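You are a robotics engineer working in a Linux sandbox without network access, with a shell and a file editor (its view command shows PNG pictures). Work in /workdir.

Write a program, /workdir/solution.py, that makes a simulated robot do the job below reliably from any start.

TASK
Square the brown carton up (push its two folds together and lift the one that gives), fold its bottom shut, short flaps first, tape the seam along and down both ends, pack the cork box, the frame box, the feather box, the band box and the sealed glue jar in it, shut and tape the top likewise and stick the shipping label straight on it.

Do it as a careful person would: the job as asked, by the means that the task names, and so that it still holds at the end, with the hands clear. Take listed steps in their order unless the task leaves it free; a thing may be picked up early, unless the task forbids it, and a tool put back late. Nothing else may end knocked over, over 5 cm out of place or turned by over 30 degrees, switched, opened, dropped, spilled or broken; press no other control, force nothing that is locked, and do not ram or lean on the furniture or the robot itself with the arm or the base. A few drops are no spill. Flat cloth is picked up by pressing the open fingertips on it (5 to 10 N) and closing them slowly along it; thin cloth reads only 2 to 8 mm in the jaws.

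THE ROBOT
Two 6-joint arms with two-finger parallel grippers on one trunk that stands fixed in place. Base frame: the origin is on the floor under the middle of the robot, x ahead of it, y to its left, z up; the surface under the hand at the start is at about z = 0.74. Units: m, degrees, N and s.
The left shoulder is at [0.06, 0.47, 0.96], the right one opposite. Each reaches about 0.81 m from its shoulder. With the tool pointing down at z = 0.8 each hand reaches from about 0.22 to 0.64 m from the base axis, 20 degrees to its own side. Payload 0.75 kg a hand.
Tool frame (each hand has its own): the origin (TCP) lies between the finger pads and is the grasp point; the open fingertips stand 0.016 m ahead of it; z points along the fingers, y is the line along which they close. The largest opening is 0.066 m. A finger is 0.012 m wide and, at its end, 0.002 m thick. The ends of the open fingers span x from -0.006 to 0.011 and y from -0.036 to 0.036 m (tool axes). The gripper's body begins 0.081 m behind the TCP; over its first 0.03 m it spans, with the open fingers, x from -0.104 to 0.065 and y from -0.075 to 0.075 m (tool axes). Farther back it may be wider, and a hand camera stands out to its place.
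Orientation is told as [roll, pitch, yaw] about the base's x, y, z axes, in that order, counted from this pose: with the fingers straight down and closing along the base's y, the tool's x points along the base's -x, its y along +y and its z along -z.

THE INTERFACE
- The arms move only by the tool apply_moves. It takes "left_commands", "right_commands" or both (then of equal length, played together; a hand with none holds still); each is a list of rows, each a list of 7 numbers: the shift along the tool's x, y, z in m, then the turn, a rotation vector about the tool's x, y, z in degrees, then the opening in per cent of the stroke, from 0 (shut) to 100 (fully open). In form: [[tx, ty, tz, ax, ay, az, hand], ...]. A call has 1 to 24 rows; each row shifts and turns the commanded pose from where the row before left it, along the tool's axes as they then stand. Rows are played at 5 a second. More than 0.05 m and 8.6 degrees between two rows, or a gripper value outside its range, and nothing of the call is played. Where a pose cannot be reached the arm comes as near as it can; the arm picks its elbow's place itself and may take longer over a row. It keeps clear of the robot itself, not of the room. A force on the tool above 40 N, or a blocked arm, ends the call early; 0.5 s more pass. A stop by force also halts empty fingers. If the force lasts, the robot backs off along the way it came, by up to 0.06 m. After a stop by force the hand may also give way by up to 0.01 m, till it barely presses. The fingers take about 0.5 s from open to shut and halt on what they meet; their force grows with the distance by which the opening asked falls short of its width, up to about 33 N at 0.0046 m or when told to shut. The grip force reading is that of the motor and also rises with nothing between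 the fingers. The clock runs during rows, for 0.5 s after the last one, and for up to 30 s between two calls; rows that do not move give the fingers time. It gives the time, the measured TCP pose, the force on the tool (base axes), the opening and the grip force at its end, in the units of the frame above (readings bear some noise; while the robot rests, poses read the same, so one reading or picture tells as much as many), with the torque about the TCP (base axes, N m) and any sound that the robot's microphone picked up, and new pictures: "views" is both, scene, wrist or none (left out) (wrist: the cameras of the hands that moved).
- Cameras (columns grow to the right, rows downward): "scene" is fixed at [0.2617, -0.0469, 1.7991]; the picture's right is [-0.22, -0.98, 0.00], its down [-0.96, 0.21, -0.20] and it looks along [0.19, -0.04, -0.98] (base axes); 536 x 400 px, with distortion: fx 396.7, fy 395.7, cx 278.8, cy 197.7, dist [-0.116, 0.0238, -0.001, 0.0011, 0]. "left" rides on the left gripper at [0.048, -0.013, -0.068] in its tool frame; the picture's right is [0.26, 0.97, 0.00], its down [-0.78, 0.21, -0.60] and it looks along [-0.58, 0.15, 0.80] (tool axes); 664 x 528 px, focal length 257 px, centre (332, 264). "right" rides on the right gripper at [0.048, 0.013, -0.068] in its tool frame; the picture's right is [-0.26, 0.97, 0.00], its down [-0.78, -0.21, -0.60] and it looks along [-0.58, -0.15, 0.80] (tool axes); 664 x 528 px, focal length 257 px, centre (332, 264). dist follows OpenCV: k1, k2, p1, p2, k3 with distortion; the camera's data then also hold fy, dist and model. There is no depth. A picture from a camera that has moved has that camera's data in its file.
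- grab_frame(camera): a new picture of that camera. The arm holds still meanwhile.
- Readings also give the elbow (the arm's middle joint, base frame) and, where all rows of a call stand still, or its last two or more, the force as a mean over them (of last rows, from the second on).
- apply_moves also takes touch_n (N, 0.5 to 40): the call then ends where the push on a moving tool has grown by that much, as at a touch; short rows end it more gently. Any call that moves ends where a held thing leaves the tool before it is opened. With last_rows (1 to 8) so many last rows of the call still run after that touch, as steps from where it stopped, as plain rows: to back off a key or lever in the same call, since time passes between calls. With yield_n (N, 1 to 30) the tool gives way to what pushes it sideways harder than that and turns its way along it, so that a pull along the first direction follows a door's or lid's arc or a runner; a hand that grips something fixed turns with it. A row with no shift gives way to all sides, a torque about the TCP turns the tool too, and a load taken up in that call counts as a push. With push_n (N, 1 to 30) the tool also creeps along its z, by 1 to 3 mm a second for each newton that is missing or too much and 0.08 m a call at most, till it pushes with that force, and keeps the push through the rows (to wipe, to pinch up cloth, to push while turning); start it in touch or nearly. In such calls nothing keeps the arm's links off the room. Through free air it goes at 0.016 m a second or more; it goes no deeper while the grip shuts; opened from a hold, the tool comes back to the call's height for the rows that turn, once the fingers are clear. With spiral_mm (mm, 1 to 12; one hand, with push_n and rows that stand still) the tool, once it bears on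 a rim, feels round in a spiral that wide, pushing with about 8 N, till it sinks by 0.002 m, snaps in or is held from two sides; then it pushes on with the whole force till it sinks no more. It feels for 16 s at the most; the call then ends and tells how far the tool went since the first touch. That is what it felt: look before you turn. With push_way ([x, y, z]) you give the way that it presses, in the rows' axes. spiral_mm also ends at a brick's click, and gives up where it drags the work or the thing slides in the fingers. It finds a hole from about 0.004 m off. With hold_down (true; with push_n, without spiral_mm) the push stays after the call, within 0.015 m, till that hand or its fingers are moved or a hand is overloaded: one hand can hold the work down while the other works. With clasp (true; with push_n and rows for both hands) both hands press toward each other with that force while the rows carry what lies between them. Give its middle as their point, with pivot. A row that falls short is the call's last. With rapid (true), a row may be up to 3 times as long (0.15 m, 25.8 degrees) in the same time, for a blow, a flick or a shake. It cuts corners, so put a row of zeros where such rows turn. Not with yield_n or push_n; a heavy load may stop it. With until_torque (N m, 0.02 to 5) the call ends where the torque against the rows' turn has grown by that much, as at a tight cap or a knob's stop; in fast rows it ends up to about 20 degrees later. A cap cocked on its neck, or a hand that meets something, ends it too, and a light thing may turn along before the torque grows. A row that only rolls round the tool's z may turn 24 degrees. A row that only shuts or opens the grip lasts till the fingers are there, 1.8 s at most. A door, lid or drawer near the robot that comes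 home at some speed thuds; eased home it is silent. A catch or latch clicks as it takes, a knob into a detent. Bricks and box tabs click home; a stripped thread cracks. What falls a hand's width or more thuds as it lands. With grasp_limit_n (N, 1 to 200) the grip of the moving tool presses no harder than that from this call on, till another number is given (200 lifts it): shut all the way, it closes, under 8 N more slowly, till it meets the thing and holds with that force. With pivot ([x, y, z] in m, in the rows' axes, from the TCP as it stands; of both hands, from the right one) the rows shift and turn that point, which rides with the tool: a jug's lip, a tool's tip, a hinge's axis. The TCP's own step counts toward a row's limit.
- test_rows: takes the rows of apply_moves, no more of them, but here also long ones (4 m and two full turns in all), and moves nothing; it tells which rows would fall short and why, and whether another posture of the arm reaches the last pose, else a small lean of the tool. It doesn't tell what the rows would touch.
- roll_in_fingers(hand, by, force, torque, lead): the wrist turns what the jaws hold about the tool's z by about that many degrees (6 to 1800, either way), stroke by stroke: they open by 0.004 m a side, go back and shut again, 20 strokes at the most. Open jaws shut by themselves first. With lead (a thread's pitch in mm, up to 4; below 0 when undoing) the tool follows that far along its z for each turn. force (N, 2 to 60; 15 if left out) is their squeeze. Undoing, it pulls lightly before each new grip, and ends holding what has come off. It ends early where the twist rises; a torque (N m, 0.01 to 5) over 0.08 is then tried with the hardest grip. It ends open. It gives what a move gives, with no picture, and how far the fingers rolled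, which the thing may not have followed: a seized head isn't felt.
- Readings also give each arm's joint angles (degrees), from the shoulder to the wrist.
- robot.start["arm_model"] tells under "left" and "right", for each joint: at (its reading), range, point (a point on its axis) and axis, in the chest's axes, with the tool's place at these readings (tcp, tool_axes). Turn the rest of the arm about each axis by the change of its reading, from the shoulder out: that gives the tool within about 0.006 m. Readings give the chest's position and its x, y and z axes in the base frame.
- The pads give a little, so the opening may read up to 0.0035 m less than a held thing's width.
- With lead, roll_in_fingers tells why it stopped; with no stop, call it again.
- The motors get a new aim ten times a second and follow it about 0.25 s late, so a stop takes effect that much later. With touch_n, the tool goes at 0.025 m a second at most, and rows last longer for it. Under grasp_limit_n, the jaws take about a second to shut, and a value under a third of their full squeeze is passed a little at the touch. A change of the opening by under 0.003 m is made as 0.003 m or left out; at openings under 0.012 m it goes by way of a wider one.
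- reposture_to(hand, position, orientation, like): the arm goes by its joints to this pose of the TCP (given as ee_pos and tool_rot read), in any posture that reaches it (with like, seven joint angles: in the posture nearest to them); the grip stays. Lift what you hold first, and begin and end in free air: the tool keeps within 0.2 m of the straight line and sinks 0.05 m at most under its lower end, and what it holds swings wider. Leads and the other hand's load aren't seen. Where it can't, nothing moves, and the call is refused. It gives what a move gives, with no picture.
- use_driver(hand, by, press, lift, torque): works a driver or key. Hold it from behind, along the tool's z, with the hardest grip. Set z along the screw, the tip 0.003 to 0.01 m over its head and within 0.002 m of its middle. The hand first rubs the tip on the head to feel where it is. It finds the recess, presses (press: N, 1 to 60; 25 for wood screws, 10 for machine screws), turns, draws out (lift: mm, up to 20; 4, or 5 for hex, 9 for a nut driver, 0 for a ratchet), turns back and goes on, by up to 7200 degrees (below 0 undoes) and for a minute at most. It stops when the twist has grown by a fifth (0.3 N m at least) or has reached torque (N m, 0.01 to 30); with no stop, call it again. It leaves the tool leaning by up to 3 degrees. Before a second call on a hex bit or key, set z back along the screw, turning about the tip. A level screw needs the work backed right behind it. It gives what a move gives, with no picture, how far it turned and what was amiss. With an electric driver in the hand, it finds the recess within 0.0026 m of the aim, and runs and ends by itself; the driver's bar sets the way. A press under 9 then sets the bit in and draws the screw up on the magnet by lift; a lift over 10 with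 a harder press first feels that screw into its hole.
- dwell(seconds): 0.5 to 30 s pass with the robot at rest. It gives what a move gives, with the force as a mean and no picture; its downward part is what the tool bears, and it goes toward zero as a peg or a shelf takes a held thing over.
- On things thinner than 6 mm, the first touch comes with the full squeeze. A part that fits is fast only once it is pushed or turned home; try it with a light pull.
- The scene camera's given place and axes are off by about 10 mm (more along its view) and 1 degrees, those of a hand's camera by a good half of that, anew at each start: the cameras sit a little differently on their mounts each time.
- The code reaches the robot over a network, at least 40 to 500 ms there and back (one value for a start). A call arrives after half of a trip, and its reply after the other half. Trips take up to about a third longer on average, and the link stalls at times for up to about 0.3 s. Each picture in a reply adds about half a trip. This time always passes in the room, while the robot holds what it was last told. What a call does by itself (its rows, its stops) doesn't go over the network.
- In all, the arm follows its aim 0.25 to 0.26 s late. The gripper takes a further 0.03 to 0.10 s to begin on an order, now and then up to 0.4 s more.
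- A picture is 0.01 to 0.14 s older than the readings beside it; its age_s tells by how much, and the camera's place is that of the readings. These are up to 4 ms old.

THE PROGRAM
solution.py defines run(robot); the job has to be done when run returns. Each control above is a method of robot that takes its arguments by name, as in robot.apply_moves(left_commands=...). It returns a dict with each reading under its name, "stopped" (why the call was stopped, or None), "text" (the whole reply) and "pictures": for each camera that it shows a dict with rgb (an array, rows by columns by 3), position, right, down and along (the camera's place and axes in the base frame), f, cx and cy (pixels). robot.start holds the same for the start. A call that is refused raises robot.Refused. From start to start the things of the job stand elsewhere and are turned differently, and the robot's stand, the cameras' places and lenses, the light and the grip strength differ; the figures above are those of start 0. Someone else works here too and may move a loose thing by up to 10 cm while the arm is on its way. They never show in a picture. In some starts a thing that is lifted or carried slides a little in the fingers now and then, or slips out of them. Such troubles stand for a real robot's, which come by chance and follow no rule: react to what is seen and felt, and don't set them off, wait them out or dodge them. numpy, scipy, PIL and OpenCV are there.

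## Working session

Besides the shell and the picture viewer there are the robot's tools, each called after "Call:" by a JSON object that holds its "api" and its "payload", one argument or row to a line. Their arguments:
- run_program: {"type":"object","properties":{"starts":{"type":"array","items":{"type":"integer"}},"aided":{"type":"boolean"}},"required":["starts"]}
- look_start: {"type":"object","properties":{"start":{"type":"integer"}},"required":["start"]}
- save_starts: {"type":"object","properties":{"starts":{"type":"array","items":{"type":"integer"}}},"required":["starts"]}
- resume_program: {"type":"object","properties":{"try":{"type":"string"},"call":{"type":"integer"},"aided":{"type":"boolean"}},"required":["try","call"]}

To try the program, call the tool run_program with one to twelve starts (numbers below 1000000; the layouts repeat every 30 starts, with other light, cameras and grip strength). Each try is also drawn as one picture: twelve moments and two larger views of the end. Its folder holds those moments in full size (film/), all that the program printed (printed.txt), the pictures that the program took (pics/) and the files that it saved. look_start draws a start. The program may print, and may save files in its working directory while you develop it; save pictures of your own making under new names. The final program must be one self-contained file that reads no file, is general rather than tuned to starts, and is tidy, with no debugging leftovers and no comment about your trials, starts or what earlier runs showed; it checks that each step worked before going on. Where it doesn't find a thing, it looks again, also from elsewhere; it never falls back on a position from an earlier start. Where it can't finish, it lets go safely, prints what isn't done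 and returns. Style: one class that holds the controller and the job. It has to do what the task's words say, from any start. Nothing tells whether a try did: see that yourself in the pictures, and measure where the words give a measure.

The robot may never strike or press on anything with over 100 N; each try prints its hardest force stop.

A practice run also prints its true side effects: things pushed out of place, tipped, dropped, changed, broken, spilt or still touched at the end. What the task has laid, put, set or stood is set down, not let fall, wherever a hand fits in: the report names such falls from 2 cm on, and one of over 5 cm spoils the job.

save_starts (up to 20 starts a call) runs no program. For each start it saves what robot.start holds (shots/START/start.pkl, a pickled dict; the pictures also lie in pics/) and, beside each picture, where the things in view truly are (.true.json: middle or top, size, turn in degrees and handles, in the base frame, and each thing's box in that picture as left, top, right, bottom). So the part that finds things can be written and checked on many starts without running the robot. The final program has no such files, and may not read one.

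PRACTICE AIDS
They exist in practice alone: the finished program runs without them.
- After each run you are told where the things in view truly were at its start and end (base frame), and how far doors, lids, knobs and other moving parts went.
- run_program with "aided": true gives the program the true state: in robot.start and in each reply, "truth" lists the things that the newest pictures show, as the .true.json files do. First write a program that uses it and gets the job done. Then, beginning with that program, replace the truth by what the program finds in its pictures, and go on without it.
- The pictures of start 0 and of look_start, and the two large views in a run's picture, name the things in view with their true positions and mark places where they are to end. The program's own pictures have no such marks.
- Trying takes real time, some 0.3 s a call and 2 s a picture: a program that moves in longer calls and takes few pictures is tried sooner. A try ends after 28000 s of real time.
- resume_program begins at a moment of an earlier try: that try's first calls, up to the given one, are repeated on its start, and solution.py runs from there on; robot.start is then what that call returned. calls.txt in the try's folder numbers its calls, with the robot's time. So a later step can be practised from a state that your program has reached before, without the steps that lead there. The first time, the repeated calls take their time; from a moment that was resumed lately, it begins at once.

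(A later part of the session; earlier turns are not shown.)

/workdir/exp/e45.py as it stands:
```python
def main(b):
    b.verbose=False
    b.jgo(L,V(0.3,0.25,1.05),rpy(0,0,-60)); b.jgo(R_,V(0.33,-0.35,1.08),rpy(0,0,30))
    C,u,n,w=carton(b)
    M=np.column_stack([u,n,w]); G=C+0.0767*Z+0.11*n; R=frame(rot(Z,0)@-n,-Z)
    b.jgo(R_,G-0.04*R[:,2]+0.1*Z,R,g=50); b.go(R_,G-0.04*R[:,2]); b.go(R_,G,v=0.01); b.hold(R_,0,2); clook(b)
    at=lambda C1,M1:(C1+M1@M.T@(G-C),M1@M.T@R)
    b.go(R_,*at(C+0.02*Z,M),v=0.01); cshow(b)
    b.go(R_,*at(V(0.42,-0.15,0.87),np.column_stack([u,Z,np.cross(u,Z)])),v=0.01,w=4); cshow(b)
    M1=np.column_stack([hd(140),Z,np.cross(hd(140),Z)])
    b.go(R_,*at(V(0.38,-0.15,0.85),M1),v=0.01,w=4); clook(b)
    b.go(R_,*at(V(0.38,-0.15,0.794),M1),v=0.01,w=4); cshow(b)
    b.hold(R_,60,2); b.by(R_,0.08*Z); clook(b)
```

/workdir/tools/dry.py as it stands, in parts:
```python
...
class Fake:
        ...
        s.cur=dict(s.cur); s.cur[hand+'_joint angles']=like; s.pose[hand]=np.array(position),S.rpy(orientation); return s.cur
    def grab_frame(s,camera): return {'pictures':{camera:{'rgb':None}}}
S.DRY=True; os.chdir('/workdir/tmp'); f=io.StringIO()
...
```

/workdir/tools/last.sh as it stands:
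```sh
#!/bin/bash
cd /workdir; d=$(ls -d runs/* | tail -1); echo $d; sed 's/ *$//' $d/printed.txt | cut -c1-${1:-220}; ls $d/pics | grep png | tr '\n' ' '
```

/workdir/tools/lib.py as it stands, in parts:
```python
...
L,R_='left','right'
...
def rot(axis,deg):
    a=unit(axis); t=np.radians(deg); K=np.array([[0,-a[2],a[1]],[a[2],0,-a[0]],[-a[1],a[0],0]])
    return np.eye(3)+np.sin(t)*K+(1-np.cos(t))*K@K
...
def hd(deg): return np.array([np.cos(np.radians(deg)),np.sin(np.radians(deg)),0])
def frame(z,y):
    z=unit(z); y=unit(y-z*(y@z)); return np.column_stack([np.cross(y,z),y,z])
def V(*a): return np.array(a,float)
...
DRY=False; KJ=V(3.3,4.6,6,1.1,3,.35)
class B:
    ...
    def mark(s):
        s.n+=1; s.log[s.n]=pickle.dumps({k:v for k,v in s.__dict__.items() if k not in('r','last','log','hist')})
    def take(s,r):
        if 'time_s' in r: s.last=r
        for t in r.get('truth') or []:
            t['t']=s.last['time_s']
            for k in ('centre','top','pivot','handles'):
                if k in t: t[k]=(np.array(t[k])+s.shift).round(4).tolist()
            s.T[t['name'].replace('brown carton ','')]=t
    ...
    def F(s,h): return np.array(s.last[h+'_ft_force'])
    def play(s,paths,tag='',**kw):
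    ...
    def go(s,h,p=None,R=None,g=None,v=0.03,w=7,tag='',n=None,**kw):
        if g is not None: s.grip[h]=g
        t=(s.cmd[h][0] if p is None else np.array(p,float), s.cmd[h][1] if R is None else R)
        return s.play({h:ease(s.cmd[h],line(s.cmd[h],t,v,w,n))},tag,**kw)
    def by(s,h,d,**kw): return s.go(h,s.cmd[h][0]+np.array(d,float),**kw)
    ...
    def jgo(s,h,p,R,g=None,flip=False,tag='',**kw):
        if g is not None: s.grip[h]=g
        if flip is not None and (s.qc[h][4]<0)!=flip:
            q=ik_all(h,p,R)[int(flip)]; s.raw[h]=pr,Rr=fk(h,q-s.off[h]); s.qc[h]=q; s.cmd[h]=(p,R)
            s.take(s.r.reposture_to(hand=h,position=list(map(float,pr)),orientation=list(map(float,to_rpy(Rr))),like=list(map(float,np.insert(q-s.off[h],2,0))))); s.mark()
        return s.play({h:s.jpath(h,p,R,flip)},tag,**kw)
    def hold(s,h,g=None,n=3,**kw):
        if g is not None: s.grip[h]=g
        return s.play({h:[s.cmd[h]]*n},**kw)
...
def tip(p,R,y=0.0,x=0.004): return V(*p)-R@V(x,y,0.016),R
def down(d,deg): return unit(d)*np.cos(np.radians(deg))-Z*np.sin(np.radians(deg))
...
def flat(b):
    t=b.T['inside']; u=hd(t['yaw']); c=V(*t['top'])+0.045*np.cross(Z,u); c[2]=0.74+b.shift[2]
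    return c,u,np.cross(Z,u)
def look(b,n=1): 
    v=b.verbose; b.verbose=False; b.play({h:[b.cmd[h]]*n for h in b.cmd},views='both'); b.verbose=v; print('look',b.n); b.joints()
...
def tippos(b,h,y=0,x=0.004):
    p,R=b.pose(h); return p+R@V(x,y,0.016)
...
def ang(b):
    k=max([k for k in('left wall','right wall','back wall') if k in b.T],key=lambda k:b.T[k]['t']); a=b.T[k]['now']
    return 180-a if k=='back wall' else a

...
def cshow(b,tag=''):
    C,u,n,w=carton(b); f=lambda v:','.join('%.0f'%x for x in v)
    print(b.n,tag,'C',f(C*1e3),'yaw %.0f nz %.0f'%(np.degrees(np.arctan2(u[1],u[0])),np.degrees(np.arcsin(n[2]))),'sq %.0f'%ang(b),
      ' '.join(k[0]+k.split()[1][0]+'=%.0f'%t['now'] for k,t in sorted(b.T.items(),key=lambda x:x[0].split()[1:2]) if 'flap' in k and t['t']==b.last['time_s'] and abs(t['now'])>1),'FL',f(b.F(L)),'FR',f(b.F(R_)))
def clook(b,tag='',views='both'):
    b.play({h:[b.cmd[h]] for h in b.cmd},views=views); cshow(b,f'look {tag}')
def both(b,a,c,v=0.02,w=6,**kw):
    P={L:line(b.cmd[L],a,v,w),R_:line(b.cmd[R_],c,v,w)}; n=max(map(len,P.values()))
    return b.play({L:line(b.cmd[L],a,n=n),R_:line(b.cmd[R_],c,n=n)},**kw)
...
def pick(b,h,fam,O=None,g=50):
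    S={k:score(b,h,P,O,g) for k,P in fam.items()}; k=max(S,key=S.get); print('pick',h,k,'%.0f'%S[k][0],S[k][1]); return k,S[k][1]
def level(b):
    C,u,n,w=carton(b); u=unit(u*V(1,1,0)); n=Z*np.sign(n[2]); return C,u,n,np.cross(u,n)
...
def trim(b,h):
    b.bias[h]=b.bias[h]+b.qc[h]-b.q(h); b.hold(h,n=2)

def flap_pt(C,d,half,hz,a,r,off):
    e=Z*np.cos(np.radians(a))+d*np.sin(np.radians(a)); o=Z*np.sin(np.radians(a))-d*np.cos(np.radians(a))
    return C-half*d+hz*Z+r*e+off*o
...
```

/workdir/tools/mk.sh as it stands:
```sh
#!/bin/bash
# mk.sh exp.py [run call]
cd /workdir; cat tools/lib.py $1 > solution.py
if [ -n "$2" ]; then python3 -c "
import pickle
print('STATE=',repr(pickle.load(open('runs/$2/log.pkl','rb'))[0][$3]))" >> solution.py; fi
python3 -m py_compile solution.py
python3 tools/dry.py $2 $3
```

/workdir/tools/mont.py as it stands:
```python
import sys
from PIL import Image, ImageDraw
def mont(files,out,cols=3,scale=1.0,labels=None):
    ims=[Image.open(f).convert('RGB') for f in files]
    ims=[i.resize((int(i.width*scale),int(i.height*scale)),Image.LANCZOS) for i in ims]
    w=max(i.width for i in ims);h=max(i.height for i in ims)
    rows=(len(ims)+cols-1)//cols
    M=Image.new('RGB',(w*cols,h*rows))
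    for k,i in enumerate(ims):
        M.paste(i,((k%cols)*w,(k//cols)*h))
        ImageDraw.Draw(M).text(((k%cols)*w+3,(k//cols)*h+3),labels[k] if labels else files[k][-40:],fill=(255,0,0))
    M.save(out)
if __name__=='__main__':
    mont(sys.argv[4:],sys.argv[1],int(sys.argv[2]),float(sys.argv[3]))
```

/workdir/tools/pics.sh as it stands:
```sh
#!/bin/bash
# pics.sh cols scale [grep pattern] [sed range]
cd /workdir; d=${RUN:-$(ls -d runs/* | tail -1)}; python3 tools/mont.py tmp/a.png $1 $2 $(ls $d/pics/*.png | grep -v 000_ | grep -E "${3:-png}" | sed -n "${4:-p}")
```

View /workdir/tmp/a.png

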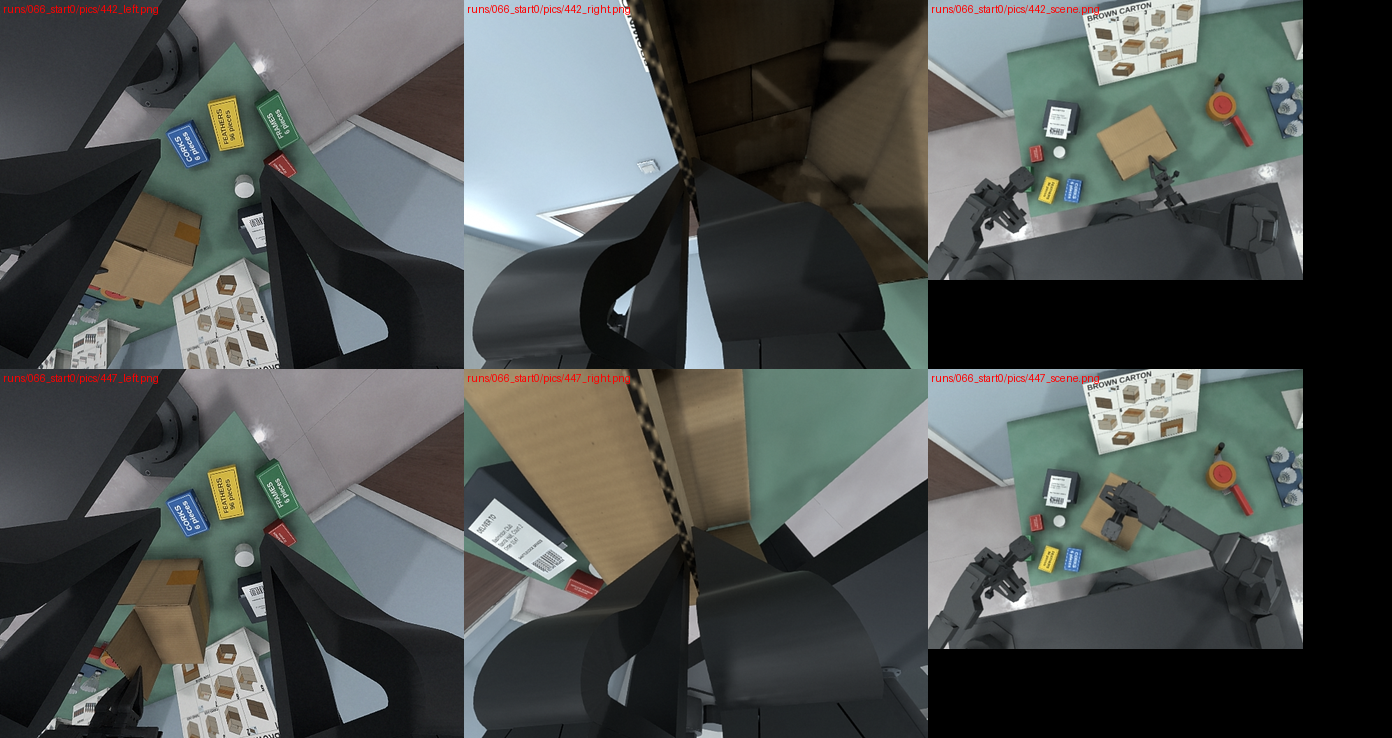

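```bash
cd /workdir; sed -i 's/at(C+0.02\*Z,M)/at(C+0.06*Z,M)/; s/V(0.42,-0.15,0.87)/V(0.42,-0.15,0.89)/; s/hd(140)/hd(95)/g; s/V(0.38,-0.15/V(0.38,-0.13/g' exp/e45.py; tools/mk.sh exp/e45.py 065_start0 374
```

```text
(no output)
```

Call:
{"api": "resume_program", "payload": {
  "try": "065_start0",
  "call": 374,
  "aided": true
}}

```text
start 0: the program ran to its end; ended at 825 s after 17 calls; force stops 0; side effects: none; picture: runs/067_start0/film.png
truly, at the start (base frame, m): brown carton middle [0.39, -0.174, 0.742], turned -68.0 degrees; cork box middle [0.325, 0.031, 0.753], turned 174.0 degrees; brown carton inside top [0.348, -0.191, 0.818], turned -68.0 degrees; frame box middle [0.448, 0.032, 0.76], turned 171.0 degrees; feather box middle [0.336, 0.216, 0.755], turned 150.0 degrees; band box middle [0.481, 0.24, 0.754], turned 179.0 degrees; sealed glue jar middle [0.467, 0.149, 0.759], turned -27.0 degrees; shipping label middle [0.568, 0.125, 0.815], turned -110.0 degrees; brown carton left bottom flap middle [0.3, -0.178, 0.748], turned to 0.0 degrees (shut 90.0, open 0.0); brown carton left wall middle [0.378, -0.146, 0.748], turned to 2.0 degrees (shut 90.0, open 0.0); brown carton front bottom flap middle [0.307, -0.208, 0.742], turned to 0.0 degrees (shut 90.0, open 0.0); brown carton left top flap middle [0.457, -0.115, 0.748], turned to 0.0 degrees (shut 90.0, open 0.0); brown carton front top flap middle [0.472, -0.141, 0.742], turned to 0.0 degrees (shut 90.0, open 0.0); brown carton back bottom flap middle [0.363, -0.347, 0.751], turned to 0.0 degrees (shut 90.0, open 0.0); brown carton back wall middle [0.446, -0.313, 0.751], turned to 178.0 degrees (shut 90.0, open 0.0); label feeder middle [0.593, 0.116, 0.777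], turned -110.0 degrees
truly, at the end (base frame, m): brown carton middle [0.298, -0.141, 0.792], turned 97.0 degrees; cork box middle [0.315, 0.128, 0.753], turned 159.0 degrees; brown carton inside top [0.374, -0.131, 0.748], turned 97.0 degrees; frame box middle [0.393, 0.291, 0.76], turned 172.0 degrees; feather box middle [0.336, 0.216, 0.755], turned 150.0 degrees; band box middle [0.481, 0.24, 0.754], turned 179.0 degrees; sealed glue jar middle [0.467, 0.149, 0.759], turned -27.0 degrees; shipping label middle [0.568, 0.125, 0.815], turned -110.0 degrees; brown carton back top flap middle [0.449, -0.116, 0.881], turned to 0.8 degrees (shut 90.0, open 0.0); brown carton left top flap middle [0.387, -0.235, 0.877], turned to -0.6 degrees (shut 90.0, open 0.0); brown carton right top flap middle [0.36, -0.023, 0.877], turned to 0.4 degrees (shut 90.0, open 0.0); brown carton front top flap middle [0.298, -0.141, 0.881], turned to 0.0 degrees (shut 90.0, open 0.0); brown carton back wall middle [0.45, -0.116, 0.792], turned to 92.3 degrees (shut 90.0, open 0.0); brown carton left wall middle [0.387, -0.234, 0.792], turned to 87.7 degrees (shut 90.0, open 0.0); brown carton right wall middle [0.361, -0.022, 0.792], turned to 87.7 degrees (shut 90.0, open 0.0); brown carton back bottom flap middle [0.412, -0.121, 0.742], turned to 90.0 degrees (shut 90.0, open 0.0)
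truly, parts that move: brown carton left bottom flap turns from 90 (shut) to 0 (open) degrees: 0 at the start, 0 to 92.2 on the way, 90.6 at the end; brown carton left wall turns from 90 (shut) to 0 (open) degrees: 2 at the start, 2 to 87.7 on the way, 87.7 at the end; brown carton front bottom flap turns from 90 (shut) to 0 (open) degrees: 0 at the start, 0 to 0 on the way, 0 at the end; brown carton left top flap turns from 90 (shut) to 0 (open) degrees: 0 at the start, -0.6 to 0 on the way, -0.6 at the end; brown carton front top flap turns from 90 (shut) to 0 (open) degrees: 0 at the start, 0 to 0 on the way, 0 at the end; brown carton back bottom flap turns from 90 (shut) to 0 (open) degrees: 0 at the start, 0 to 90.1 on the way, 90 at the end; brown carton back wall turns from 90 (shut) to 0 (open) degrees: 178 at the start, 92.3 to 178 on the way, 92.3 at the end; brown carton right wall turns from 90 (shut) to 0 (open) degrees: 87.7 at the start, 87.7 to 87.7 on the way, 87.7 at the end
```

```bash
cd /workdir; tools/last.sh 170
```

```text
runs/067_start0
382 look  C 464,-129,821 yaw 107 nz -0 sq 88 lb=92 bb=90 bt=5 FL -0,0,-4 FR -3,-2,7
383  C 462,-138,867 yaw 106 nz 3 sq 88 lb=92 bb=90 FL 0,0,-4 FR 2,4,-7
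385  C 422,-152,879 yaw 108 nz 88 sq 88 lb=91 bb=90 bt=-2 FL -1,-1,-5 FR -4,-3,-1
387 look  C 382,-133,838 yaw 97 nz 87 sq 88 bb=90 bt=-2 FL 1,-1,-4 FR 10,10,1
388  C 379,-131,795 yaw 97 nz 89 sq 88 bb=90 FL -0,0,-4 FR 6,3,16
391 look  C 379,-131,794 yaw 97 nz 90 sq 88 bb=90 FL 1,-1,-5 FR -6,-5,-4

435_left.png 435_right.png 435_scene.png 443_left.png 443_right.png 443_scene.png 448_left.png 448_right.png 448_scene.png 452_left.png 452_right.png 452_scene.png 
```

```bash
cd /workdir; cat > exp/e46.py <<'EOF'
def main(b):
    b.verbose=False
    C,u,n,w=level(b); D={L:-u,R_:u}
    def at(h,a,r=0.05,el=None):
        d=D[h]; return tip(flap_pt(C,d,.1067,.047,a,r,.005),frame(down(d,el or max(45,a-70)),np.cross(Z,d)))
    b.by(R_,V(0,-.12,.03))
    for h in D: p,R=at(h,-25); b.jgo(h,p+.08*Z,R,g=0); b.go(h,p)
    for top,wait in ((115,0),(115,0),(115,4)):
        b.play({h:[at(h,a) for a in np.arange(-20,top+1,5)] for h in D}); clook(b,top,views='scene')
        for i in range(wait): b.hold(R_,n=24)
        b.play({h:[at(h,a) for a in np.arange(top,-21,-10)] for h in D}); cshow(b)
    for h in D: b.by(h,.1*Z-.05*D[h])
    for g in (55,42,33):
      for h in (R_,L):
        C,u,n,w=level(b); d=D[h]; H=C-0.1067*d+0.047*Z; R=frame(down(w,80),u)
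        P=[tip(H+0.022*d+0.005*w+z*Z,rot(np.cross(d,Z),a)@R) for z,a in ((0.07,20),(0.0,5),(-0.03,0))]
        b.jgo(h,*P[0],g=100); b.go(h,*P[1],v=0.008); b.go(h,*P[2],v=0.008)
        b.go(h,P[2][0]-0.022*d+d*(0.033*g/100-0.003),g=g,n=4); cshow(b,'g%d %.1f'%(g,b.last[h+'_grip_width']*1e3))
        b.hold(h,70,2); b.go(h,*P[1]); b.go(h,*P[0]); b.by(h,-0.1*d+.05*Z)
      clook(b,views='scene')
      C,u,n,w=level(b); R=frame(down(u,65),-w); ax=np.cross(Z,w); lf=lambda a:(flap_pt(C,w,.0767,.0505,a,.062,0),rot(ax,a)@R)
      b.jgo(R_,lf(0)[0]+.06*Z,R,g=50); b.go(R_,*lf(0),v=.01); b.hold(R_,0,2)
      for a in (10,20,30,40,-10,0): b.go(R_,*lf(a),w=2.5); cshow(b,a)
      b.hold(R_,50,2); b.by(R_,.06*Z); b.by(R_,-.15*Y)
    clook(b)
EOF
tools/mk.sh exp/e46.py 067_start0 391
```

```text
(no output)
```

Call:
{"api": "resume_program", "payload": {
  "try": "067_start0",
  "call": 391,
  "aided": true
}}

```text
start 0: the program ran to its end; ended at 975 s after 63 calls; force stops 0; side effects: order carton right top is still touched; picture: runs/068_start0/film.png
truly, at the start (base frame, m): brown carton middle [0.39, -0.174, 0.742], turned -68.0 degrees; cork box middle [0.325, 0.031, 0.753], turned 174.0 degrees; brown carton inside top [0.348, -0.191, 0.818], turned -68.0 degrees; frame box middle [0.448, 0.032, 0.76], turned 171.0 degrees; feather box middle [0.336, 0.216, 0.755], turned 150.0 degrees; band box middle [0.481, 0.24, 0.754], turned 179.0 degrees; sealed glue jar middle [0.467, 0.149, 0.759], turned -27.0 degrees; shipping label middle [0.568, 0.125, 0.815], turned -110.0 degrees; brown carton left bottom flap middle [0.3, -0.178, 0.748], turned to 0.0 degrees (shut 90.0, open 0.0); brown carton left wall middle [0.378, -0.146, 0.748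], turned to 2.0 degrees (shut 90.0, open 0.0); brown carton front bottom flap middle [0.307, -0.208, 0.742], turned to 0.0 degrees (shut 90.0, open 0.0); brown carton left top flap middle [0.457, -0.115, 0.748], turned to 0.0 degrees (shut 90.0, open 0.0); brown carton front top flap middle [0.472, -0.141, 0.742], turned to 0.0 degrees (shut 90.0, open 0.0); brown carton back bottom flap middle [0.363, -0.347, 0.751], turned to 0.0 degrees (shut 90.0, open 0.0); brown carton back wall middle [0.446, -0.313, 0.751], turned to 178.0 degrees (shut 90.0, open 0.0); label feeder middle [0.593, 0.116, 0.777], turned -110.0 degrees
truly, at the end (base frame, m): cork box middle [0.315, 0.128, 0.753], turned 159.0 degrees; frame box middle [0.393, 0.291, 0.76], turned 172.0 degrees; feather box middle [0.336, 0.216, 0.755], turned 150.0 degrees; band box middle [0.481, 0.24, 0.754], turned 179.0 degrees; sealed glue jar middle [0.467, 0.149, 0.759], turned -27.0 degrees; shipping label middle [0.568, 0.125, 0.815], turned -110.0 degrees; brown carton right top flap middle [0.348, -0.079, 0.839], turned to 89.6 degrees (shut 90.0, open 0.0); brown carton right wall middle [0.342, -0.042, 0.792], turned to 90.6 degrees (shut 90.0, open 0.0); brown carton back top flap middle [0.435, -0.135, 0.881], turned to 0.8 degrees (shut 90.0, open 0.0); brown carton right bottom flap middle [0.348, -0.079, 0.746], turned to 89.7 degrees (shut 90.0, open 0.0); brown carton front top flap middle [0.285, -0.159, 0.881], turned to 1.7 degrees (shut 90.0, open 0.0); brown carton back wall middle [0.436, -0.135, 0.792], turned to 89.4 degrees (shut 90.0, open 0.0); brown carton back bottom flap middle [0.398, -0.141, 0.742], turned to 90.0 degrees (shut 90.0, open 0.0); brown carton front bottom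 flap middle [0.322, -0.152, 0.742], turned to 90.0 degrees (shut 90.0, open 0.0); brown carton left top flap middle [0.372, -0.215, 0.844], turned to 82.7 degrees (shut 90.0, open 0.0); brown carton left bottom flap middle [0.372, -0.214, 0.746], turned to 89.8 degrees (shut 90.0, open 0.0)
truly, parts that move: brown carton left bottom flap turns from 90 (shut) to 0 (open) degrees: 0 at the start, 0 to 92.2 on the way, 89.8 at the end; brown carton left wall turns from 90 (shut) to 0 (open) degrees: 2 at the start, 2 to 90.6 on the way, 90.6 at the end; brown carton front bottom flap turns from 90 (shut) to 0 (open) degrees: 0 at the start, 0 to 90.1 on the way, 90 at the end; brown carton left top flap turns from 90 (shut) to 0 (open) degrees: 0 at the start, -0.6 to 144 on the way, 82.7 at the end; brown carton front top flap turns from 90 (shut) to 0 (open) degrees: 0 at the start, -1.6 to 16.2 on the way, 1.7 at the end; brown carton back bottom flap turns from 90 (shut) to 0 (open) degrees: 0 at the start, 0 to 90.1 on the way, 90 at the end; brown carton back wall turns from 90 (shut) to 0 (open) degrees: 178 at the start, 89.4 to 178 on the way, 89.4 at the end; brown carton right wall turns from 90 (shut) to 0 (open) degrees: 87.7 at the start, 87.6 to 90.6 on the way, 90.6 at the end
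```

```bash
cd /workdir; tools/last.sh 170 | sed 's/ nz 90 sq 88//; s/[a-z]b=9[0-9] //g'
```

```text
runs/068_start0
399 look 115 C 382,-136,794 yaw 95 lt=116 rt=123 FL 3,-6,9 FR 0,1,5
400  C 382,-135,794 yaw 95 lt=63 rt=67 FL 6,-8,-2 FR 2,1,-0
403 look 115 C 383,-136,794 yaw 95 lt=117 rt=123 FL 2,-4,7 FR 2,2,4
404  C 383,-135,794 yaw 95 lt=67 rt=71 FL 6,-8,-2 FR -1,0,1
407 look 115 C 383,-137,794 yaw 95 lt=117 rt=123 FL 2,-4,7 FR 1,2,5
412  C 383,-135,794 yaw 96 lt=70 rt=74 FL 6,-6,-2 FR 2,0,1
418 g55 36.7 C 383,-140,794 yaw 96 lt=133 FL -0,-0,-5 FR 5,6,-2
426 g55 36.3 C 380,-139,794 yaw 95 rt=143 FL 9,-17,-1 FR -0,1,-4
431 look  C 380,-141,794 yaw 96 lt=75 rt=81 FL 5,-7,-1 FR 1,1,-4
435 10 C 380,-138,796 yaw 97 nz 89 sq 88 lt=75 ft=2 rt=81 FL 4,-6,-1 FR -7,-3,4
436 20 C 380,-136,797 yaw 97 nz 88 sq 90 lt=75 ft=10 rt=81 FL 4,-8,-1 FR -8,-1,5
437 30 C 383,-135,799 yaw 97 nz 86 sq 91 lt=76 ft=15 rt=81 FL 5,-6,-1 FR -8,-2,12
438 40 C 386,-134,803 yaw 97 nz 83 sq 91 lt=77 ft=16 rt=82 FL 4,-6,-2 FR -13,-7,22
439 -10 C 383,-145,806 yaw 98 nz 82 sq 91 lt=75 ft=-2 rt=81 FL 5,-7,-1 FR 5,6,-2
440 0 C 376,-145,795 yaw 97 nz 90 sq 91 lt=75 rt=81 FL 5,-6,-1 FR -5,-4,-2
NOTE 447 ['stopped in row 4 (right hand): the held thing left the tool; the commanded pose is now the measured one']
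448 g42 27.3 C 367,-149,797 yaw 100 nz 89 sq 91 lt=143 ft=2 FL 2,-2,1 FR 6,5,-4
ERR RuntimeError('unreachable  left row 3 [ 0.3603 -0.0646  0.8278] [63.7816 72.514  11.5321 -9.597  93.041  72.7288]') [177, 409, 144, 102]

453_left.png 453_right.png 453_scene.png 461_scene.png 465_scene.png 469_scene.png 494_scene.png 
```

```bash
cd /workdir; cat > exp/e46.py <<'EOF'
def main(b):
    b.verbose=False
    C,u,n,w=level(b); D={L:-u,R_:u}
    def at(h,a,r=0.05,el=None):
        d=D[h]; return tip(flap_pt(C,d,.1067,.047,a,r,.005),frame(down(d,el or max(45,a-70)),np.cross(Z,d)))
    for i in range(10):
        b.play({L:[at(L,a) for a in np.arange(115,39,-10)]},views='scene' if i%3==0 else None); cshow(b,i)
        b.play({L:[at(L,a) for a in np.arange(45,116,10)]})
    for i in range(3):
        b.play({h:[at(h,a) for a in np.arange(115,39,-10)] for h in D}); cshow(b,'both %.0f'%b.last['time_s'])
        b.hold(R_,n=24); b.hold(R_,n=24); cshow(b,'later')
        b.play({h:[at(h,a) for a in np.arange(45,116,10)] for h in D})
        for j in range(3): b.take(b.r.dwell(seconds=30)); b.mark()
    b.play({h:[at(h,a) for a in np.arange(115,39,-10)] for h in D}); cshow(b,'both %.0f'%b.last['time_s'])
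    for j in range(3): b.take(b.r.dwell(seconds=30)); b.mark(); cshow(b,'rest')
EOF
sed -i 's/    def grab_frame/    def dwell(s,seconds): return s.cur\n    def grab_frame/' tools/dry.py; tools/mk.sh exp/e46.py 068_start0 399
```

```text
(no output)
```

Call:
{"api": "resume_program", "payload": {
  "try": "068_start0",
  "call": 399,
  "aided": true
}}

```text
start 0: the program ran to its end; ended at 1305 s after 45 calls; force stops 0; side effects: none; picture: runs/069_start0/film.png
truly, at the start (base frame, m): brown carton middle [0.39, -0.174, 0.742], turned -68.0 degrees; cork box middle [0.325, 0.031, 0.753], turned 174.0 degrees; brown carton inside top [0.348, -0.191, 0.818], turned -68.0 degrees; frame box middle [0.448, 0.032, 0.76], turned 171.0 degrees; feather box middle [0.336, 0.216, 0.755], turned 150.0 degrees; band box middle [0.481, 0.24, 0.754], turned 179.0 degrees; sealed glue jar middle [0.467, 0.149, 0.759], turned -27.0 degrees; shipping label middle [0.568, 0.125, 0.815], turned -110.0 degrees; brown carton left bottom flap middle [0.3, -0.178, 0.748], turned to 0.0 degrees (shut 90.0, open 0.0); brown carton left wall middle [0.378, -0.146, 0.748], turned to 2.0 degrees (shut 90.0, open 0.0); brown carton front bottom flap middle [0.307, -0.208, 0.742], turned to 0.0 degrees (shut 90.0, open 0.0); brown carton left top flap middle [0.457, -0.115, 0.748], turned to 0.0 degrees (shut 90.0, open 0.0); brown carton front top flap middle [0.472, -0.141, 0.742], turned to 0.0 degrees (shut 90.0, open 0.0); brown carton back bottom flap middle [0.363, -0.347, 0.751], turned to 0.0 degrees (shut 90.0, open 0.0); brown carton back wall middle [0.446, -0.313, 0.751], turned to 178.0 degrees (shut 90.0, open 0.0); label feeder middle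 [0.593, 0.116, 0.777], turned -110.0 degrees
truly, at the end (base frame, m): brown carton middle [0.308, -0.147, 0.792], turned 96.0 degrees; cork box middle [0.315, 0.128, 0.753], turned 159.0 degrees; brown carton inside top [0.384, -0.139, 0.748], turned 96.0 degrees; frame box middle [0.393, 0.291, 0.76], turned 172.0 degrees; feather box middle [0.336, 0.216, 0.755], turned 150.0 degrees; band box middle [0.481, 0.24, 0.754], turned 179.0 degrees; sealed glue jar middle [0.467, 0.149, 0.759], turned -27.0 degrees; shipping label middle [0.568, 0.125, 0.815], turned -110.0 degrees; brown carton right top flap middle [0.378, -0.066, 0.849], turned to 74.5 degrees (shut 90.0, open 0.0); brown carton left top flap middle [0.39, -0.206, 0.851], turned to 72.0 degrees (shut 90.0, open 0.0); brown carton right wall middle [0.373, -0.03, 0.792], turned to 87.7 degrees (shut 90.0, open 0.0); brown carton left wall middle [0.395, -0.242, 0.792], turned to 87.7 degrees (shut 90.0, open 0.0); brown carton front top flap middle [0.308, -0.147, 0.881], turned to 0.5 degrees (shut 90.0, open 0.0); brown carton back top flap middle [0.459, -0.125, 0.881], turned to 0.8 degrees (shut 90.0, open 0.0); brown carton left bottom flap middle [0.389, -0.204, 0.746], turned to 90.3 degrees (shut 90.0, open 0.0); brown carton back wall middle [0.46, -0.125, 0.792], turned to 92.3 degrees (shut 90.0, open 0.0)
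truly, parts that move: brown carton left bottom flap turns from 90 (shut) to 0 (open) degrees: 0 at the start, 0 to 90.5 on the way, 90.3 at the end; brown carton left wall turns from 90 (shut) to 0 (open) degrees: 2 at the start, 2 to 87.7 on the way, 87.7 at the end; brown carton front bottom flap turns from 90 (shut) to 0 (open) degrees: 0 at the start, 0 to 90.2 on the way, 90.1 at the end; brown carton left top flap turns from 90 (shut) to 0 (open) degrees: 0 at the start, -0.6 to 119.7 on the way, 72 at the end; brown carton front top flap turns from 90 (shut) to 0 (open) degrees: 0 at the start, 0 to 6.4 on the way, 0.5 at the end; brown carton back bottom flap turns from 90 (shut) to 0 (open) degrees: 0 at the start, 0 to 90 on the way, 90 at the end; brown carton back wall turns from 90 (shut) to 0 (open) degrees: 178 at the start, 92.3 to 178 on the way, 92.3 at the end; brown carton back top flap turns from 90 (shut) to 0 (open) degrees: 0.8 at the start, 0.8 to 0.8 on the way, 0.8 at the end
```

```bash
cd /workdir; tools/last.sh 170 | sed 's/ nz 90 sq 88//; s/[a-z]b=9[0-9] //g'
```

```text
runs/069_start0
400 0 C 382,-136,794 yaw 95 lt=116 rt=67 FL 6,-8,-3 FR 0,2,6
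402 1 C 383,-140,794 yaw 95 lt=116 rt=69 FL 5,-8,-3 FR -0,2,4
404 2 C 384,-141,794 yaw 95 lt=116 rt=71 FL 6,-8,-2 FR 1,-1,4
406 3 C 384,-141,794 yaw 95 lt=116 rt=72 FL 7,-8,-3 FR 0,2,4
408 4 C 384,-141,794 yaw 95 lt=116 rt=73 FL 6,-9,-3 FR 1,1,4
410 5 C 384,-141,794 yaw 95 lt=116 rt=73 FL 6,-9,-3 FR 1,1,5
412 6 C 385,-141,794 yaw 95 lt=116 rt=74 FL 6,-9,-2 FR 0,0,4
414 7 C 385,-141,794 yaw 95 lt=116 rt=74 FL 5,-7,-3 FR 1,1,5
416 8 C 386,-140,794 yaw 95 lt=117 rt=74 FL 6,-8,-3 FR 1,-0,4
418 9 C 386,-140,794 yaw 95 lt=117 rt=74 FL 7,-9,-4 FR 2,0,4
420 both 891 C 386,-140,794 yaw 95 lt=70 rt=74 FL 5,-8,-2 FR 2,3,-5
422 later C 386,-140,794 yaw 95 lt=70 rt=74 FL 7,-8,-4 FR 4,3,-3
427 both 998 C 387,-138,794 yaw 96 lt=72 rt=74 FL 5,-8,-3 FR 2,1,-4
429 later C 387,-138,794 yaw 96 lt=72 rt=74 FL 6,-8,-3 FR 3,2,-4
434 both 1106 C 388,-139,794 yaw 96 lt=72 rt=74 FL 6,-8,-3 FR 4,2,-4
436 later C 388,-139,794 yaw 96 lt=72 rt=74 FL 4,-7,-4 FR 4,2,-3
441 both 1213 C 389,-139,794 yaw 96 lt=72 rt=74 FL 6,-8,-4 FR 1,2,-3
442 rest C 389,-139,794 yaw 96 lt=72 rt=74 FL 5,-8,-3 FR 1,1,-4
443 rest C 389,-139,794 yaw 96 lt=72 rt=74 FL 6,-7,-4 FR 1,0,-4
444 rest C 389,-139,794 yaw 96 lt=72 rt=74 FL 5,-7,-3 FR 2,2,-4

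463_scene.png 464_scene.png 470_scene.png 476_scene.png 482_scene.png 
```

```bash
cd /workdir
for i in 6 7 8 9 10 12; do echo "== $i"; cat exp/e$i.py | cut -c1-200; done; for r in 029; do sed 's/ *$//' runs/${r}_start0/printed.txt | cut -c1-110 | head -14; done
```

```text
== 6
def main(b):
    c,u,n=flat(b)
    fl=c-0.105*u; fr=c+0.256*u; hinge=c+0.105*u
    Rl=frame(down(u,65),n)
    Rr=frame(down(-u,85),-n)
    b.jgo(L,*tip(fl-0.012*u+0.08*Z,Rl),g=100); b.go(L,*tip(fl-0.012*u+0.002*Z,Rl,x=0.009),v=0.015);  b.by(L,0.004*u,v=0.005)
    b.jgo(R_,*tip(fr+0.012*u+0.09*Z,Rr),g=100); b.go(R_,*tip(fr+0.012*u+0.003*Z,Rr),v=0.015)
    look(b)
    for i in range(3):
        b.by(R_,-0.009*u,v=0.004); b.joints()
    for a in (5,15,30,45,60,75,90):
        Rr=frame(down(-u,max(45,85-a)),-n)
        b.go(R_,*tip(hinge+0.133*down(u,-a)+0.002*Z,Rr,x=0),v=0.008); b.joints()
    look(b)
    for a in (90,105,120):
        b.go(R_,*tip(hinge+0.13*down(u,-a),Rr),v=0.008); b.joints()
        b.go(R_,*tip(hinge+0.13*down(u,-a+35),Rr),v=0.008); b.joints()
    look(b,10)
== 7
def main(b):
    b.verbose=False
    first=True
    for zl,zr,tl,tr in ((0.003,0.009,60,72),(0.001,0.003,60,72),(0.005,0.011,60,72),(0.003,0.007,50,68)):
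        c,u,n=flat(b)
        fl=c-0.105*u; fr=c+0.256*u
        Rl=frame(down(u,tl),n); Rr=frame(down(-u,tr),-n)
        b.jgo(L,*tip(fl-0.01*u+0.04*Z,Rl),g=100); b.go(L,*tip(fl-0.008*u+zl*Z,Rl,x=0.0),v=0.01)
        b.jgo(R_,*tip(fr+0.01*u+0.05*Z,Rr),g=100); b.go(R_,*tip(fr+0.008*u+zr*Z,Rr,x=0.0),v=0.01)
        def step(du,dz=0):
            b.play({L:line(b.cmd[L],(b.cmd[L][0]+du*u,Rl),n=3),R_:line(b.cmd[R_],(b.cmd[R_][0]-du*u+dz*Z,Rr),n=3)})
            tp=lambda h:(b.pose(h)[0]+b.pose(h)[1]@V(0,0,0.016))
            print(b.n,'F %.0f %.0f'%(b.F(L)@u,b.F(R_)@u),'z %.1f %.1f'%(tp(L)[2]*1e3-742,tp(R_)[2]*1e3-742),'d %.1f'%((tp(R_)-tp(L))@u*1e3),'ang',b.T['left wall']['now'],b.T['inside']['top'][2])
        step(0.01)
        if first: look(b); first=False
        for i in range(3): step(0.01)
        step(0,0.004);step(0,0.004);step(0,0.01);step(0,-0.018);step(-0.04)
        b.by(L,0.03*Z); b.by(R_,0.03*Z); print()
== 8
def main(b):
    b.verbose=False
    first=True
    for zl,zr in ((0.002,0.0085),(0.002,0.005),(0.002,0.010)):
        c,u,n=flat(b)
        fl=c-0.105*u; fr=c+0.256*u
        Rl=frame(down(u,55),Z); Rr=frame(down(-u,70),Z)
        if first:
            for h,p,R in ((L,fl,Rl),(R_,fr,Rr)):
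                print(ik_all(h,p+0.02*Z,R)[0],ik_all(h,p+0.02*Z,R@rot(Z,180))[0])
        b.jgo(L,*tip(fl-0.01*u+0.04*Z,Rl,y=0.002),g=0); b.go(L,*tip(fl-0.008*u+zl*Z,Rl,y=0.002),v=0.01)
        b.jgo(R_,*tip(fr+0.01*u+0.05*Z,Rr,y=0.002),g=0); b.go(R_,*tip(fr+0.008*u+zr*Z,Rr,y=0.002),v=0.01)
        def step(dl,du,dz=0):
            b.play({L:line(b.cmd[L],(b.cmd[L][0]+dl*u,Rl),n=3),R_:line(b.cmd[R_],(b.cmd[R_][0]-du*u+dz*Z,Rr),n=3)})
            tp=lambda h:(b.pose(h)[0]+b.pose(h)[1]@V(0.004,0.002,0.016))
            print(b.n,'F %.0f %.0f'%(b.F(L)@u,b.F(R_)@u),'z %.1f %.1f'%(tp(L)[2]*1e3-742,tp(R_)[2]*1e3-742),'d %.1f'%(np.linalg.norm(tp(R_)-tp(L))*1e3),'ang',b.T['left wall']['now'],b.T['inside']['top
        step(0.008,0.008)
        if first: look(b); first=False
        for i in range(2): step(0.007,0.013)
        step(0,0,0.004);step(0,0,0.004);step(0,0.003,0.01);step(0,0.003,0.01)
        if b.T['left wall']['now']>3:
            look(b); return
        step(0,0,-0.028);step(-0.022,-0.04)
        b.by(L,0.03*Z); b.by(R_,0.03*Z); print()
== 9
def main(b):
    b.verbose=False
    c=V(0.476,-0.519,0)+b.shift*V(1,1,0); a=hd(13); n=hd(103)
    G=lambda x,y,z:c+a*x*1e-3+n*y*1e-3+Z*(0.742+z*1e-3)
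    out=[]
    for cam,tg,pix in ((G(125,-40,170),G(125,-40,25),(0,-0.45)),(G(110,-140,125),G(125,-40,25),(0,-0.45)),(G(150,70,130),G(130,-35,25),(0,-0.45)),(G(220,-30,150),G(130,-35,25),(0,-0.45)),(G(-20,-130,1
        vp=view_pose(R_,cam,tg,b.q(R_),pix=pix,zmin=0.805)
        if vp is None: print('no view',cam); continue
        b.jgo(R_,vp[0]+0.07*Z,vp[1],flip=None); b.go(R_,*vp); b.hold(R_,n=2)
        r=b.pic(R_); p,R=b.pose(R_); out.append((r['pictures'][R_]['rgb'],p,R))
        b.by(R_,0.07*Z)
    print(b.T['red tape gun'])
    pickle.dump(out,open('data.pkl','wb'))
== 10
def main(b):
    b.verbose=False
    b.jgo(R_,V(0.35,-0.6,1.05),rpy(0,0,0),views='both')
    gun_pick(b); print(b.q(R_))
    t=-X; G=gun_axes(t,35); P=V(0.53,-0.29,0.755+0.0125)
    b.jgo(R_,*gtool(b,P+0.08*Z,G),flip=None); print(b.q(R_))
    b.jgo(L,*view_pose(L,[0.45,-0.05,0.9],[0.47,-0.29,0.8],b.q(L),zmin=0.81),flip=None); look(b); gshow(b)
    for dz in (0.04,0.02,0.01,0,-0.01,-0.02):
        b.go(R_,*gtool(b,P+dz*Z,G),v=0.01); gshow(b)
    look(b); print(b.last['text'][-200:],list(b.T))
    for i in range(5):
        b.by(R_,0.025*t,v=0.005); gshow(b); b.joints()
    look(b)
    for i in range(3):
        b.by(R_,0.025*Z,v=0.005); gshow(b); b.joints()
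    look(b); print(list(b.T))
== 12
def main(b):
    b.verbose=False
    for zl,zr in ((0.003,0.009),(0.003,0.006),(0.005,0.011)):
        c,u,n=flat(b)
        fl=c-0.105*u-0.03*n; fr=c+0.256*u-0.03*n
        Rl=frame(down(u,54),Z)
        Rr=frame(down(rot(Z,35)@-u,50),Z)
        print(chk(b,L,*tip(fl,Rl),0),chk(b,R_,*tip(fr,Rr),0))
        b.jgo(L,*tip(fl-0.01*u+0.06*Z,Rl),g=0); b.go(L,*tip(fl-0.008*u+zl*Z,Rl),v=0.01)
        b.jgo(R_,*tip(fr+0.015*u+0.05*Z,Rr),g=0); b.go(R_,*tip(fr+0.012*u+zr*Z,Rr),v=0.01)
        def step(dl,du,dz=0):
            b.play({L:line(b.cmd[L],(b.cmd[L][0]+dl*u,Rl),n=3),R_:line(b.cmd[R_],(b.cmd[R_][0]-du*u+dz*Z,Rr),n=3)})
            tp=lambda h:tippos(b,h)
            print(b.n,'F %.0f %.0f'%(b.F(L)@u,b.F(R_)@u),'z %.1f %.1f'%(tp(L)[2]*1e3-742,tp(R_)[2]*1e3-742),'d %.1f'%(np.linalg.norm(tp(R_)-tp(L))*1e3),'ang',b.T['left wall']['now'],b.T['inside']['top
        step(0.007,0.008)
        for i in range(2): step(0.01,0.008)
        step(0,0,0.004);step(0,0,0.004);step(0,0.003,0.01);step(0,0.003,0.01)
        if b.T['left wall']['now']>3:
            look(b); return
        step(0,0,-0.028);step(-0.027,-0.03)
        b.by(L,0.03*Z); b.by(R_,0.03*Z); print()
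63 85 84.3 2.9 -111.0 | 64 70 70.9 2.1 -111.0 | 65 55 55.6 1.5 -111.0 | 66 40 52.6 1.4 -111.0 | 67 55 56.5 1.4
89.5
89.5
look 92
   J bbf=-1 bw=90 rbf=2 rw=90
```

```bash
cd /workdir; cat > exp/e47.py <<'EOF'
def main(b):
    b.verbose=False
    for el,er in ((55,65),):
        c,u,n=flat(b)
        fl=c-0.105*u-.03*n; fr=c+0.256*u-.03*n; H=c+0.105*u-.03*n+.002*Z
        kl,f=pick(b,L,{k:[tip(fl,frame(down(u,el),k*Z),y=-.033*k)] for k in (1,-1)}); kr,g=pick(b,R_,{k:[tip(fr,frame(down(-u,er),k*Z),y=-.033*k)] for k in (1,-1)})
        Rl=frame(down(u,el),kl*Z); Rr=frame(down(-u,er),kr*Z)
        al=lambda p:tip(p,Rl,y=-.033*kl); ar=lambda p:tip(p,Rr,y=-.033*kr)
        b.jgo(L,*al(fl-0.01*u+0.05*Z),g=100); b.go(L,*al(fl-0.01*u+0.01*Z),v=0.01); trim(b,L); b.go(L,*al(fl-0.008*u+0.002*Z))
        b.jgo(R_,*ar(fr+0.01*u+0.05*Z),g=100); b.go(R_,*ar(fr+0.01*u+0.01*Z),v=0.01); trim(b,R_); b.go(R_,*ar(fr+0.008*u+0.002*Z))
        def sh(tag):
            a,d=tippos(b,L,-.033*kl),tippos(b,R_,-.033*kr)
            print(b.n,tag,'F %.0f %.0f'%(b.F(L)@u,b.F(R_)@u),'z %.1f %.1f'%(a[2]*1e3-742,d[2]*1e3-742),'d %.1f'%(np.linalg.norm(a-d)*1e3),'ang',ang(b),b.T['inside']['top'],b.T['inside']['yaw'])
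        both(b,al(fl+.002*Z),ar(fr+.002*Z),v=.003); sh('touch')
        b.force={L:15*u,R_:-15*u}; b.play({h:[b.cmd[h]]*5 for h in b.cmd}); sh('sq'); look(b)
        for a in (3,6,10,15,20,30,40,50,60,75):
            b.go(R_,*ar(H+.15*down(u,-a)),v=.004); sh(a)
            if a>=30 and ang(b)<5 and not DRY: break
        look(b)
EOF
tools/mk.sh exp/e47.py 019_start0 27
```

```text
DRY ERR RuntimeError('unreachable  right row 2 [ 0.3152 -0.3029  0.8206] [ 20.976    4.4268 143.0259  51.3805  24.4883 174.0475]') [177, 409, 144, 102]
```

```bash
cd /workdir; sed -i 's/\[tip(fr,frame(down(-u,er),k\*Z),y=-.033\*k)\]/[tip(fr+d,frame(down(-u,er),k*Z),y=-.033*k) for d in (0*Z,.03*Z,.06*Z,.1*Z-.04*u)]/' exp/e47.py; tools/mk.sh exp/e47.py 019_start0 27
```

```text
(no output)
```

Call:
{"api": "resume_program", "payload": {
  "try": "019_start0",
  "call": 27,
  "aided": true
}}

```text
start 0: the program ran to its end; ended at 84 s after 18 calls; force stops 0; side effects: order carton right is still touched; order carton left is still touched; picture: runs/070_start0/film.png
truly, at the start (base frame, m): brown carton middle [0.39, -0.174, 0.742], turned -68.0 degrees; cork box middle [0.325, 0.031, 0.753], turned 174.0 degrees; brown carton inside top [0.348, -0.191, 0.818], turned -68.0 degrees; frame box middle [0.448, 0.032, 0.76], turned 171.0 degrees; feather box middle [0.336, 0.216, 0.755], turned 150.0 degrees; band box middle [0.481, 0.24, 0.754], turned 179.0 degrees; sealed glue jar middle [0.467, 0.149, 0.759], turned -27.0 degrees; shipping label middle [0.568, 0.125, 0.815], turned -110.0 degrees; brown carton left bottom flap middle [0.3, -0.178, 0.748], turned to 0.0 degrees (shut 90.0, open 0.0); brown carton left wall middle [0.378, -0.146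, 0.748], turned to 2.0 degrees (shut 90.0, open 0.0); brown carton front bottom flap middle [0.307, -0.208, 0.742], turned to 0.0 degrees (shut 90.0, open 0.0); brown carton left top flap middle [0.457, -0.115, 0.748], turned to 0.0 degrees (shut 90.0, open 0.0); brown carton front top flap middle [0.472, -0.141, 0.742], turned to 0.0 degrees (shut 90.0, open 0.0); brown carton back bottom flap middle [0.363, -0.347, 0.751], turned to 0.0 degrees (shut 90.0, open 0.0); brown carton back wall middle [0.446, -0.313, 0.751], turned to 178.0 degrees (shut 90.0, open 0.0); label feeder middle [0.593, 0.116, 0.777], turned -110.0 degrees
truly, at the end (base frame, m): brown carton middle [0.408, -0.112, 0.778], turned -105.0 degrees; cork box middle [0.315, 0.128, 0.753], turned 159.0 degrees; brown carton inside top [0.375, -0.077, 0.852], turned -105.0 degrees; frame box middle [0.393, 0.291, 0.76], turned 172.0 degrees; feather box middle [0.336, 0.216, 0.755], turned 150.0 degrees; band box middle [0.481, 0.24, 0.754], turned 179.0 degrees; sealed glue jar middle [0.467, 0.149, 0.759], turned -27.0 degrees; shipping label middle [0.568, 0.125, 0.815], turned -110.0 degrees; brown carton left wall middle [0.417, -0.082, 0.775], turned to 2.0 degrees (shut 90.0, open 0.0); brown carton back wall middle [0.372, -0.246, 0.834], turned to 178.0 degrees (shut 90.0, open 0.0); brown carton left bottom flap middle [0.335, -0.059, 0.778], turned to 0.0 degrees (shut 90.0, open 0.0); brown carton back bottom flap middle [0.286, -0.222, 0.837], turned to 0.0 degrees (shut 90.0, open 0.0); brown carton front bottom flap middle [0.323, -0.087, 0.781], turned to 0.0 degrees (shut 90.0, open 0.0); brown carton left top flap middle [0.498, -0.106, 0.772], turned to 0.0 degrees (shut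 90.0, open 0.0); brown carton back top flap middle [0.457, -0.271, 0.83], turned to 0.0 degrees (shut 90.0, open 0.0); brown carton front top flap middle [0.494, -0.136, 0.775], turned to 0.3 degrees (shut 90.0, open 0.0)
truly, parts that move: brown carton left bottom flap turns from 90 (shut) to 0 (open) degrees: 0 at the start, 0 to 0 on the way, 0 at the end; brown carton left wall turns from 90 (shut) to 0 (open) degrees: 2 at the start, 2 to 2 on the way, 2 at the end; brown carton front bottom flap turns from 90 (shut) to 0 (open) degrees: 0 at the start, 0 to 0 on the way, 0 at the end; brown carton left top flap turns from 90 (shut) to 0 (open) degrees: 0 at the start, 0 to 0 on the way, 0 at the end; brown carton front top flap turns from 90 (shut) to 0 (open) degrees: 0 at the start, 0 to 0.3 on the way, 0.3 at the end; brown carton back bottom flap turns from 90 (shut) to 0 (open) degrees: 0 at the start, 0 to 0 on the way, 0 at the end; brown carton back wall turns from 90 (shut) to 0 (open) degrees: 178 at the start, 178 to 178 on the way, 178 at the end; brown carton back top flap turns from 90 (shut) to 0 (open) degrees: 0 at the start, 0 to 0 on the way, 0 at the end
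```

```bash
cd /workdir; tools/last.sh 170; tools/pics.sh 3 0.7
```

```text
runs/070_start0
pick left -1 13 False
pick right 1 19 False
36 touch F -5 3 z 1.6 2.9 d 364.1 ang 2.0 [0.3777, -0.0877, 0.82] -109.0
37 sq F -14 14 z 5.1 3.3 d 357.5 ang 2.0 [0.3797, -0.0897, 0.822] -109.0
look 38
   J bw=178 lw=2 insid 380,-90,822 y-109 t
39 3 F -10 11 z 5.1 9.3 d 356.8 ang 2.0 [0.3807, -0.0887, 0.824] -109.0
40 6 F -10 11 z 5.1 16.7 d 356.6 ang 2.0 [0.3807, -0.0877, 0.826] -109.0
41 10 F -11 13 z 5.1 27.1 d 357.3 ang 2.0 [0.3817, -0.0857, 0.829] -109.0
42 15 F -12 15 z 5.1 39.4 d 357.3 ang 2.0 [0.3827, -0.0827, 0.833] -109.0
43 20 F -14 18 z 4.9 51.7 d 356.6 ang 2.0 [0.3847, -0.0787, 0.836] -109.0
44 30 F -12 15 z 4.7 76.6 d 353.3 ang 2.0 [0.3907, -0.0687, 0.844] -109.0
look 45
   J bw=178 lw=2 insid 380,-80,854 y-105 t

036_left.png 036_right.png 036_scene.png 050_left.png 050_right.png 050_scene.png 058_left.png 058_right.png 058_scene.png 
```

```bash
cd /workdir; cat > exp/e48.py <<'EOF'
def main(b):
    b.verbose=False
    u=hd(-109); kl,kr=-1,1
    def sh(tag):
        a,d=tippos(b,L,-.033*kl),tippos(b,R_,-.033*kr)
        print(b.n,tag,'F %.0f %.0f'%(b.F(L)@u,b.F(R_)@u),'z %.1f %.1f'%(a[2]*1e3-742,d[2]*1e3-742),'d %.1f'%(np.linalg.norm(a-d)*1e3),'ang',ang(b),b.T['inside']['top'],b.T['inside']['yaw'])
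    for F in (20,25,30,34,38,42,46):
        b.force={L:F*u,R_:-F*u}; b.play({h:[b.cmd[h]]*5 for h in b.cmd}); sh(F)
        if ang(b)>6: break
    look(b)
EOF
tools/mk.sh exp/e48.py 070_start0 41
```

```text
(no output)
```

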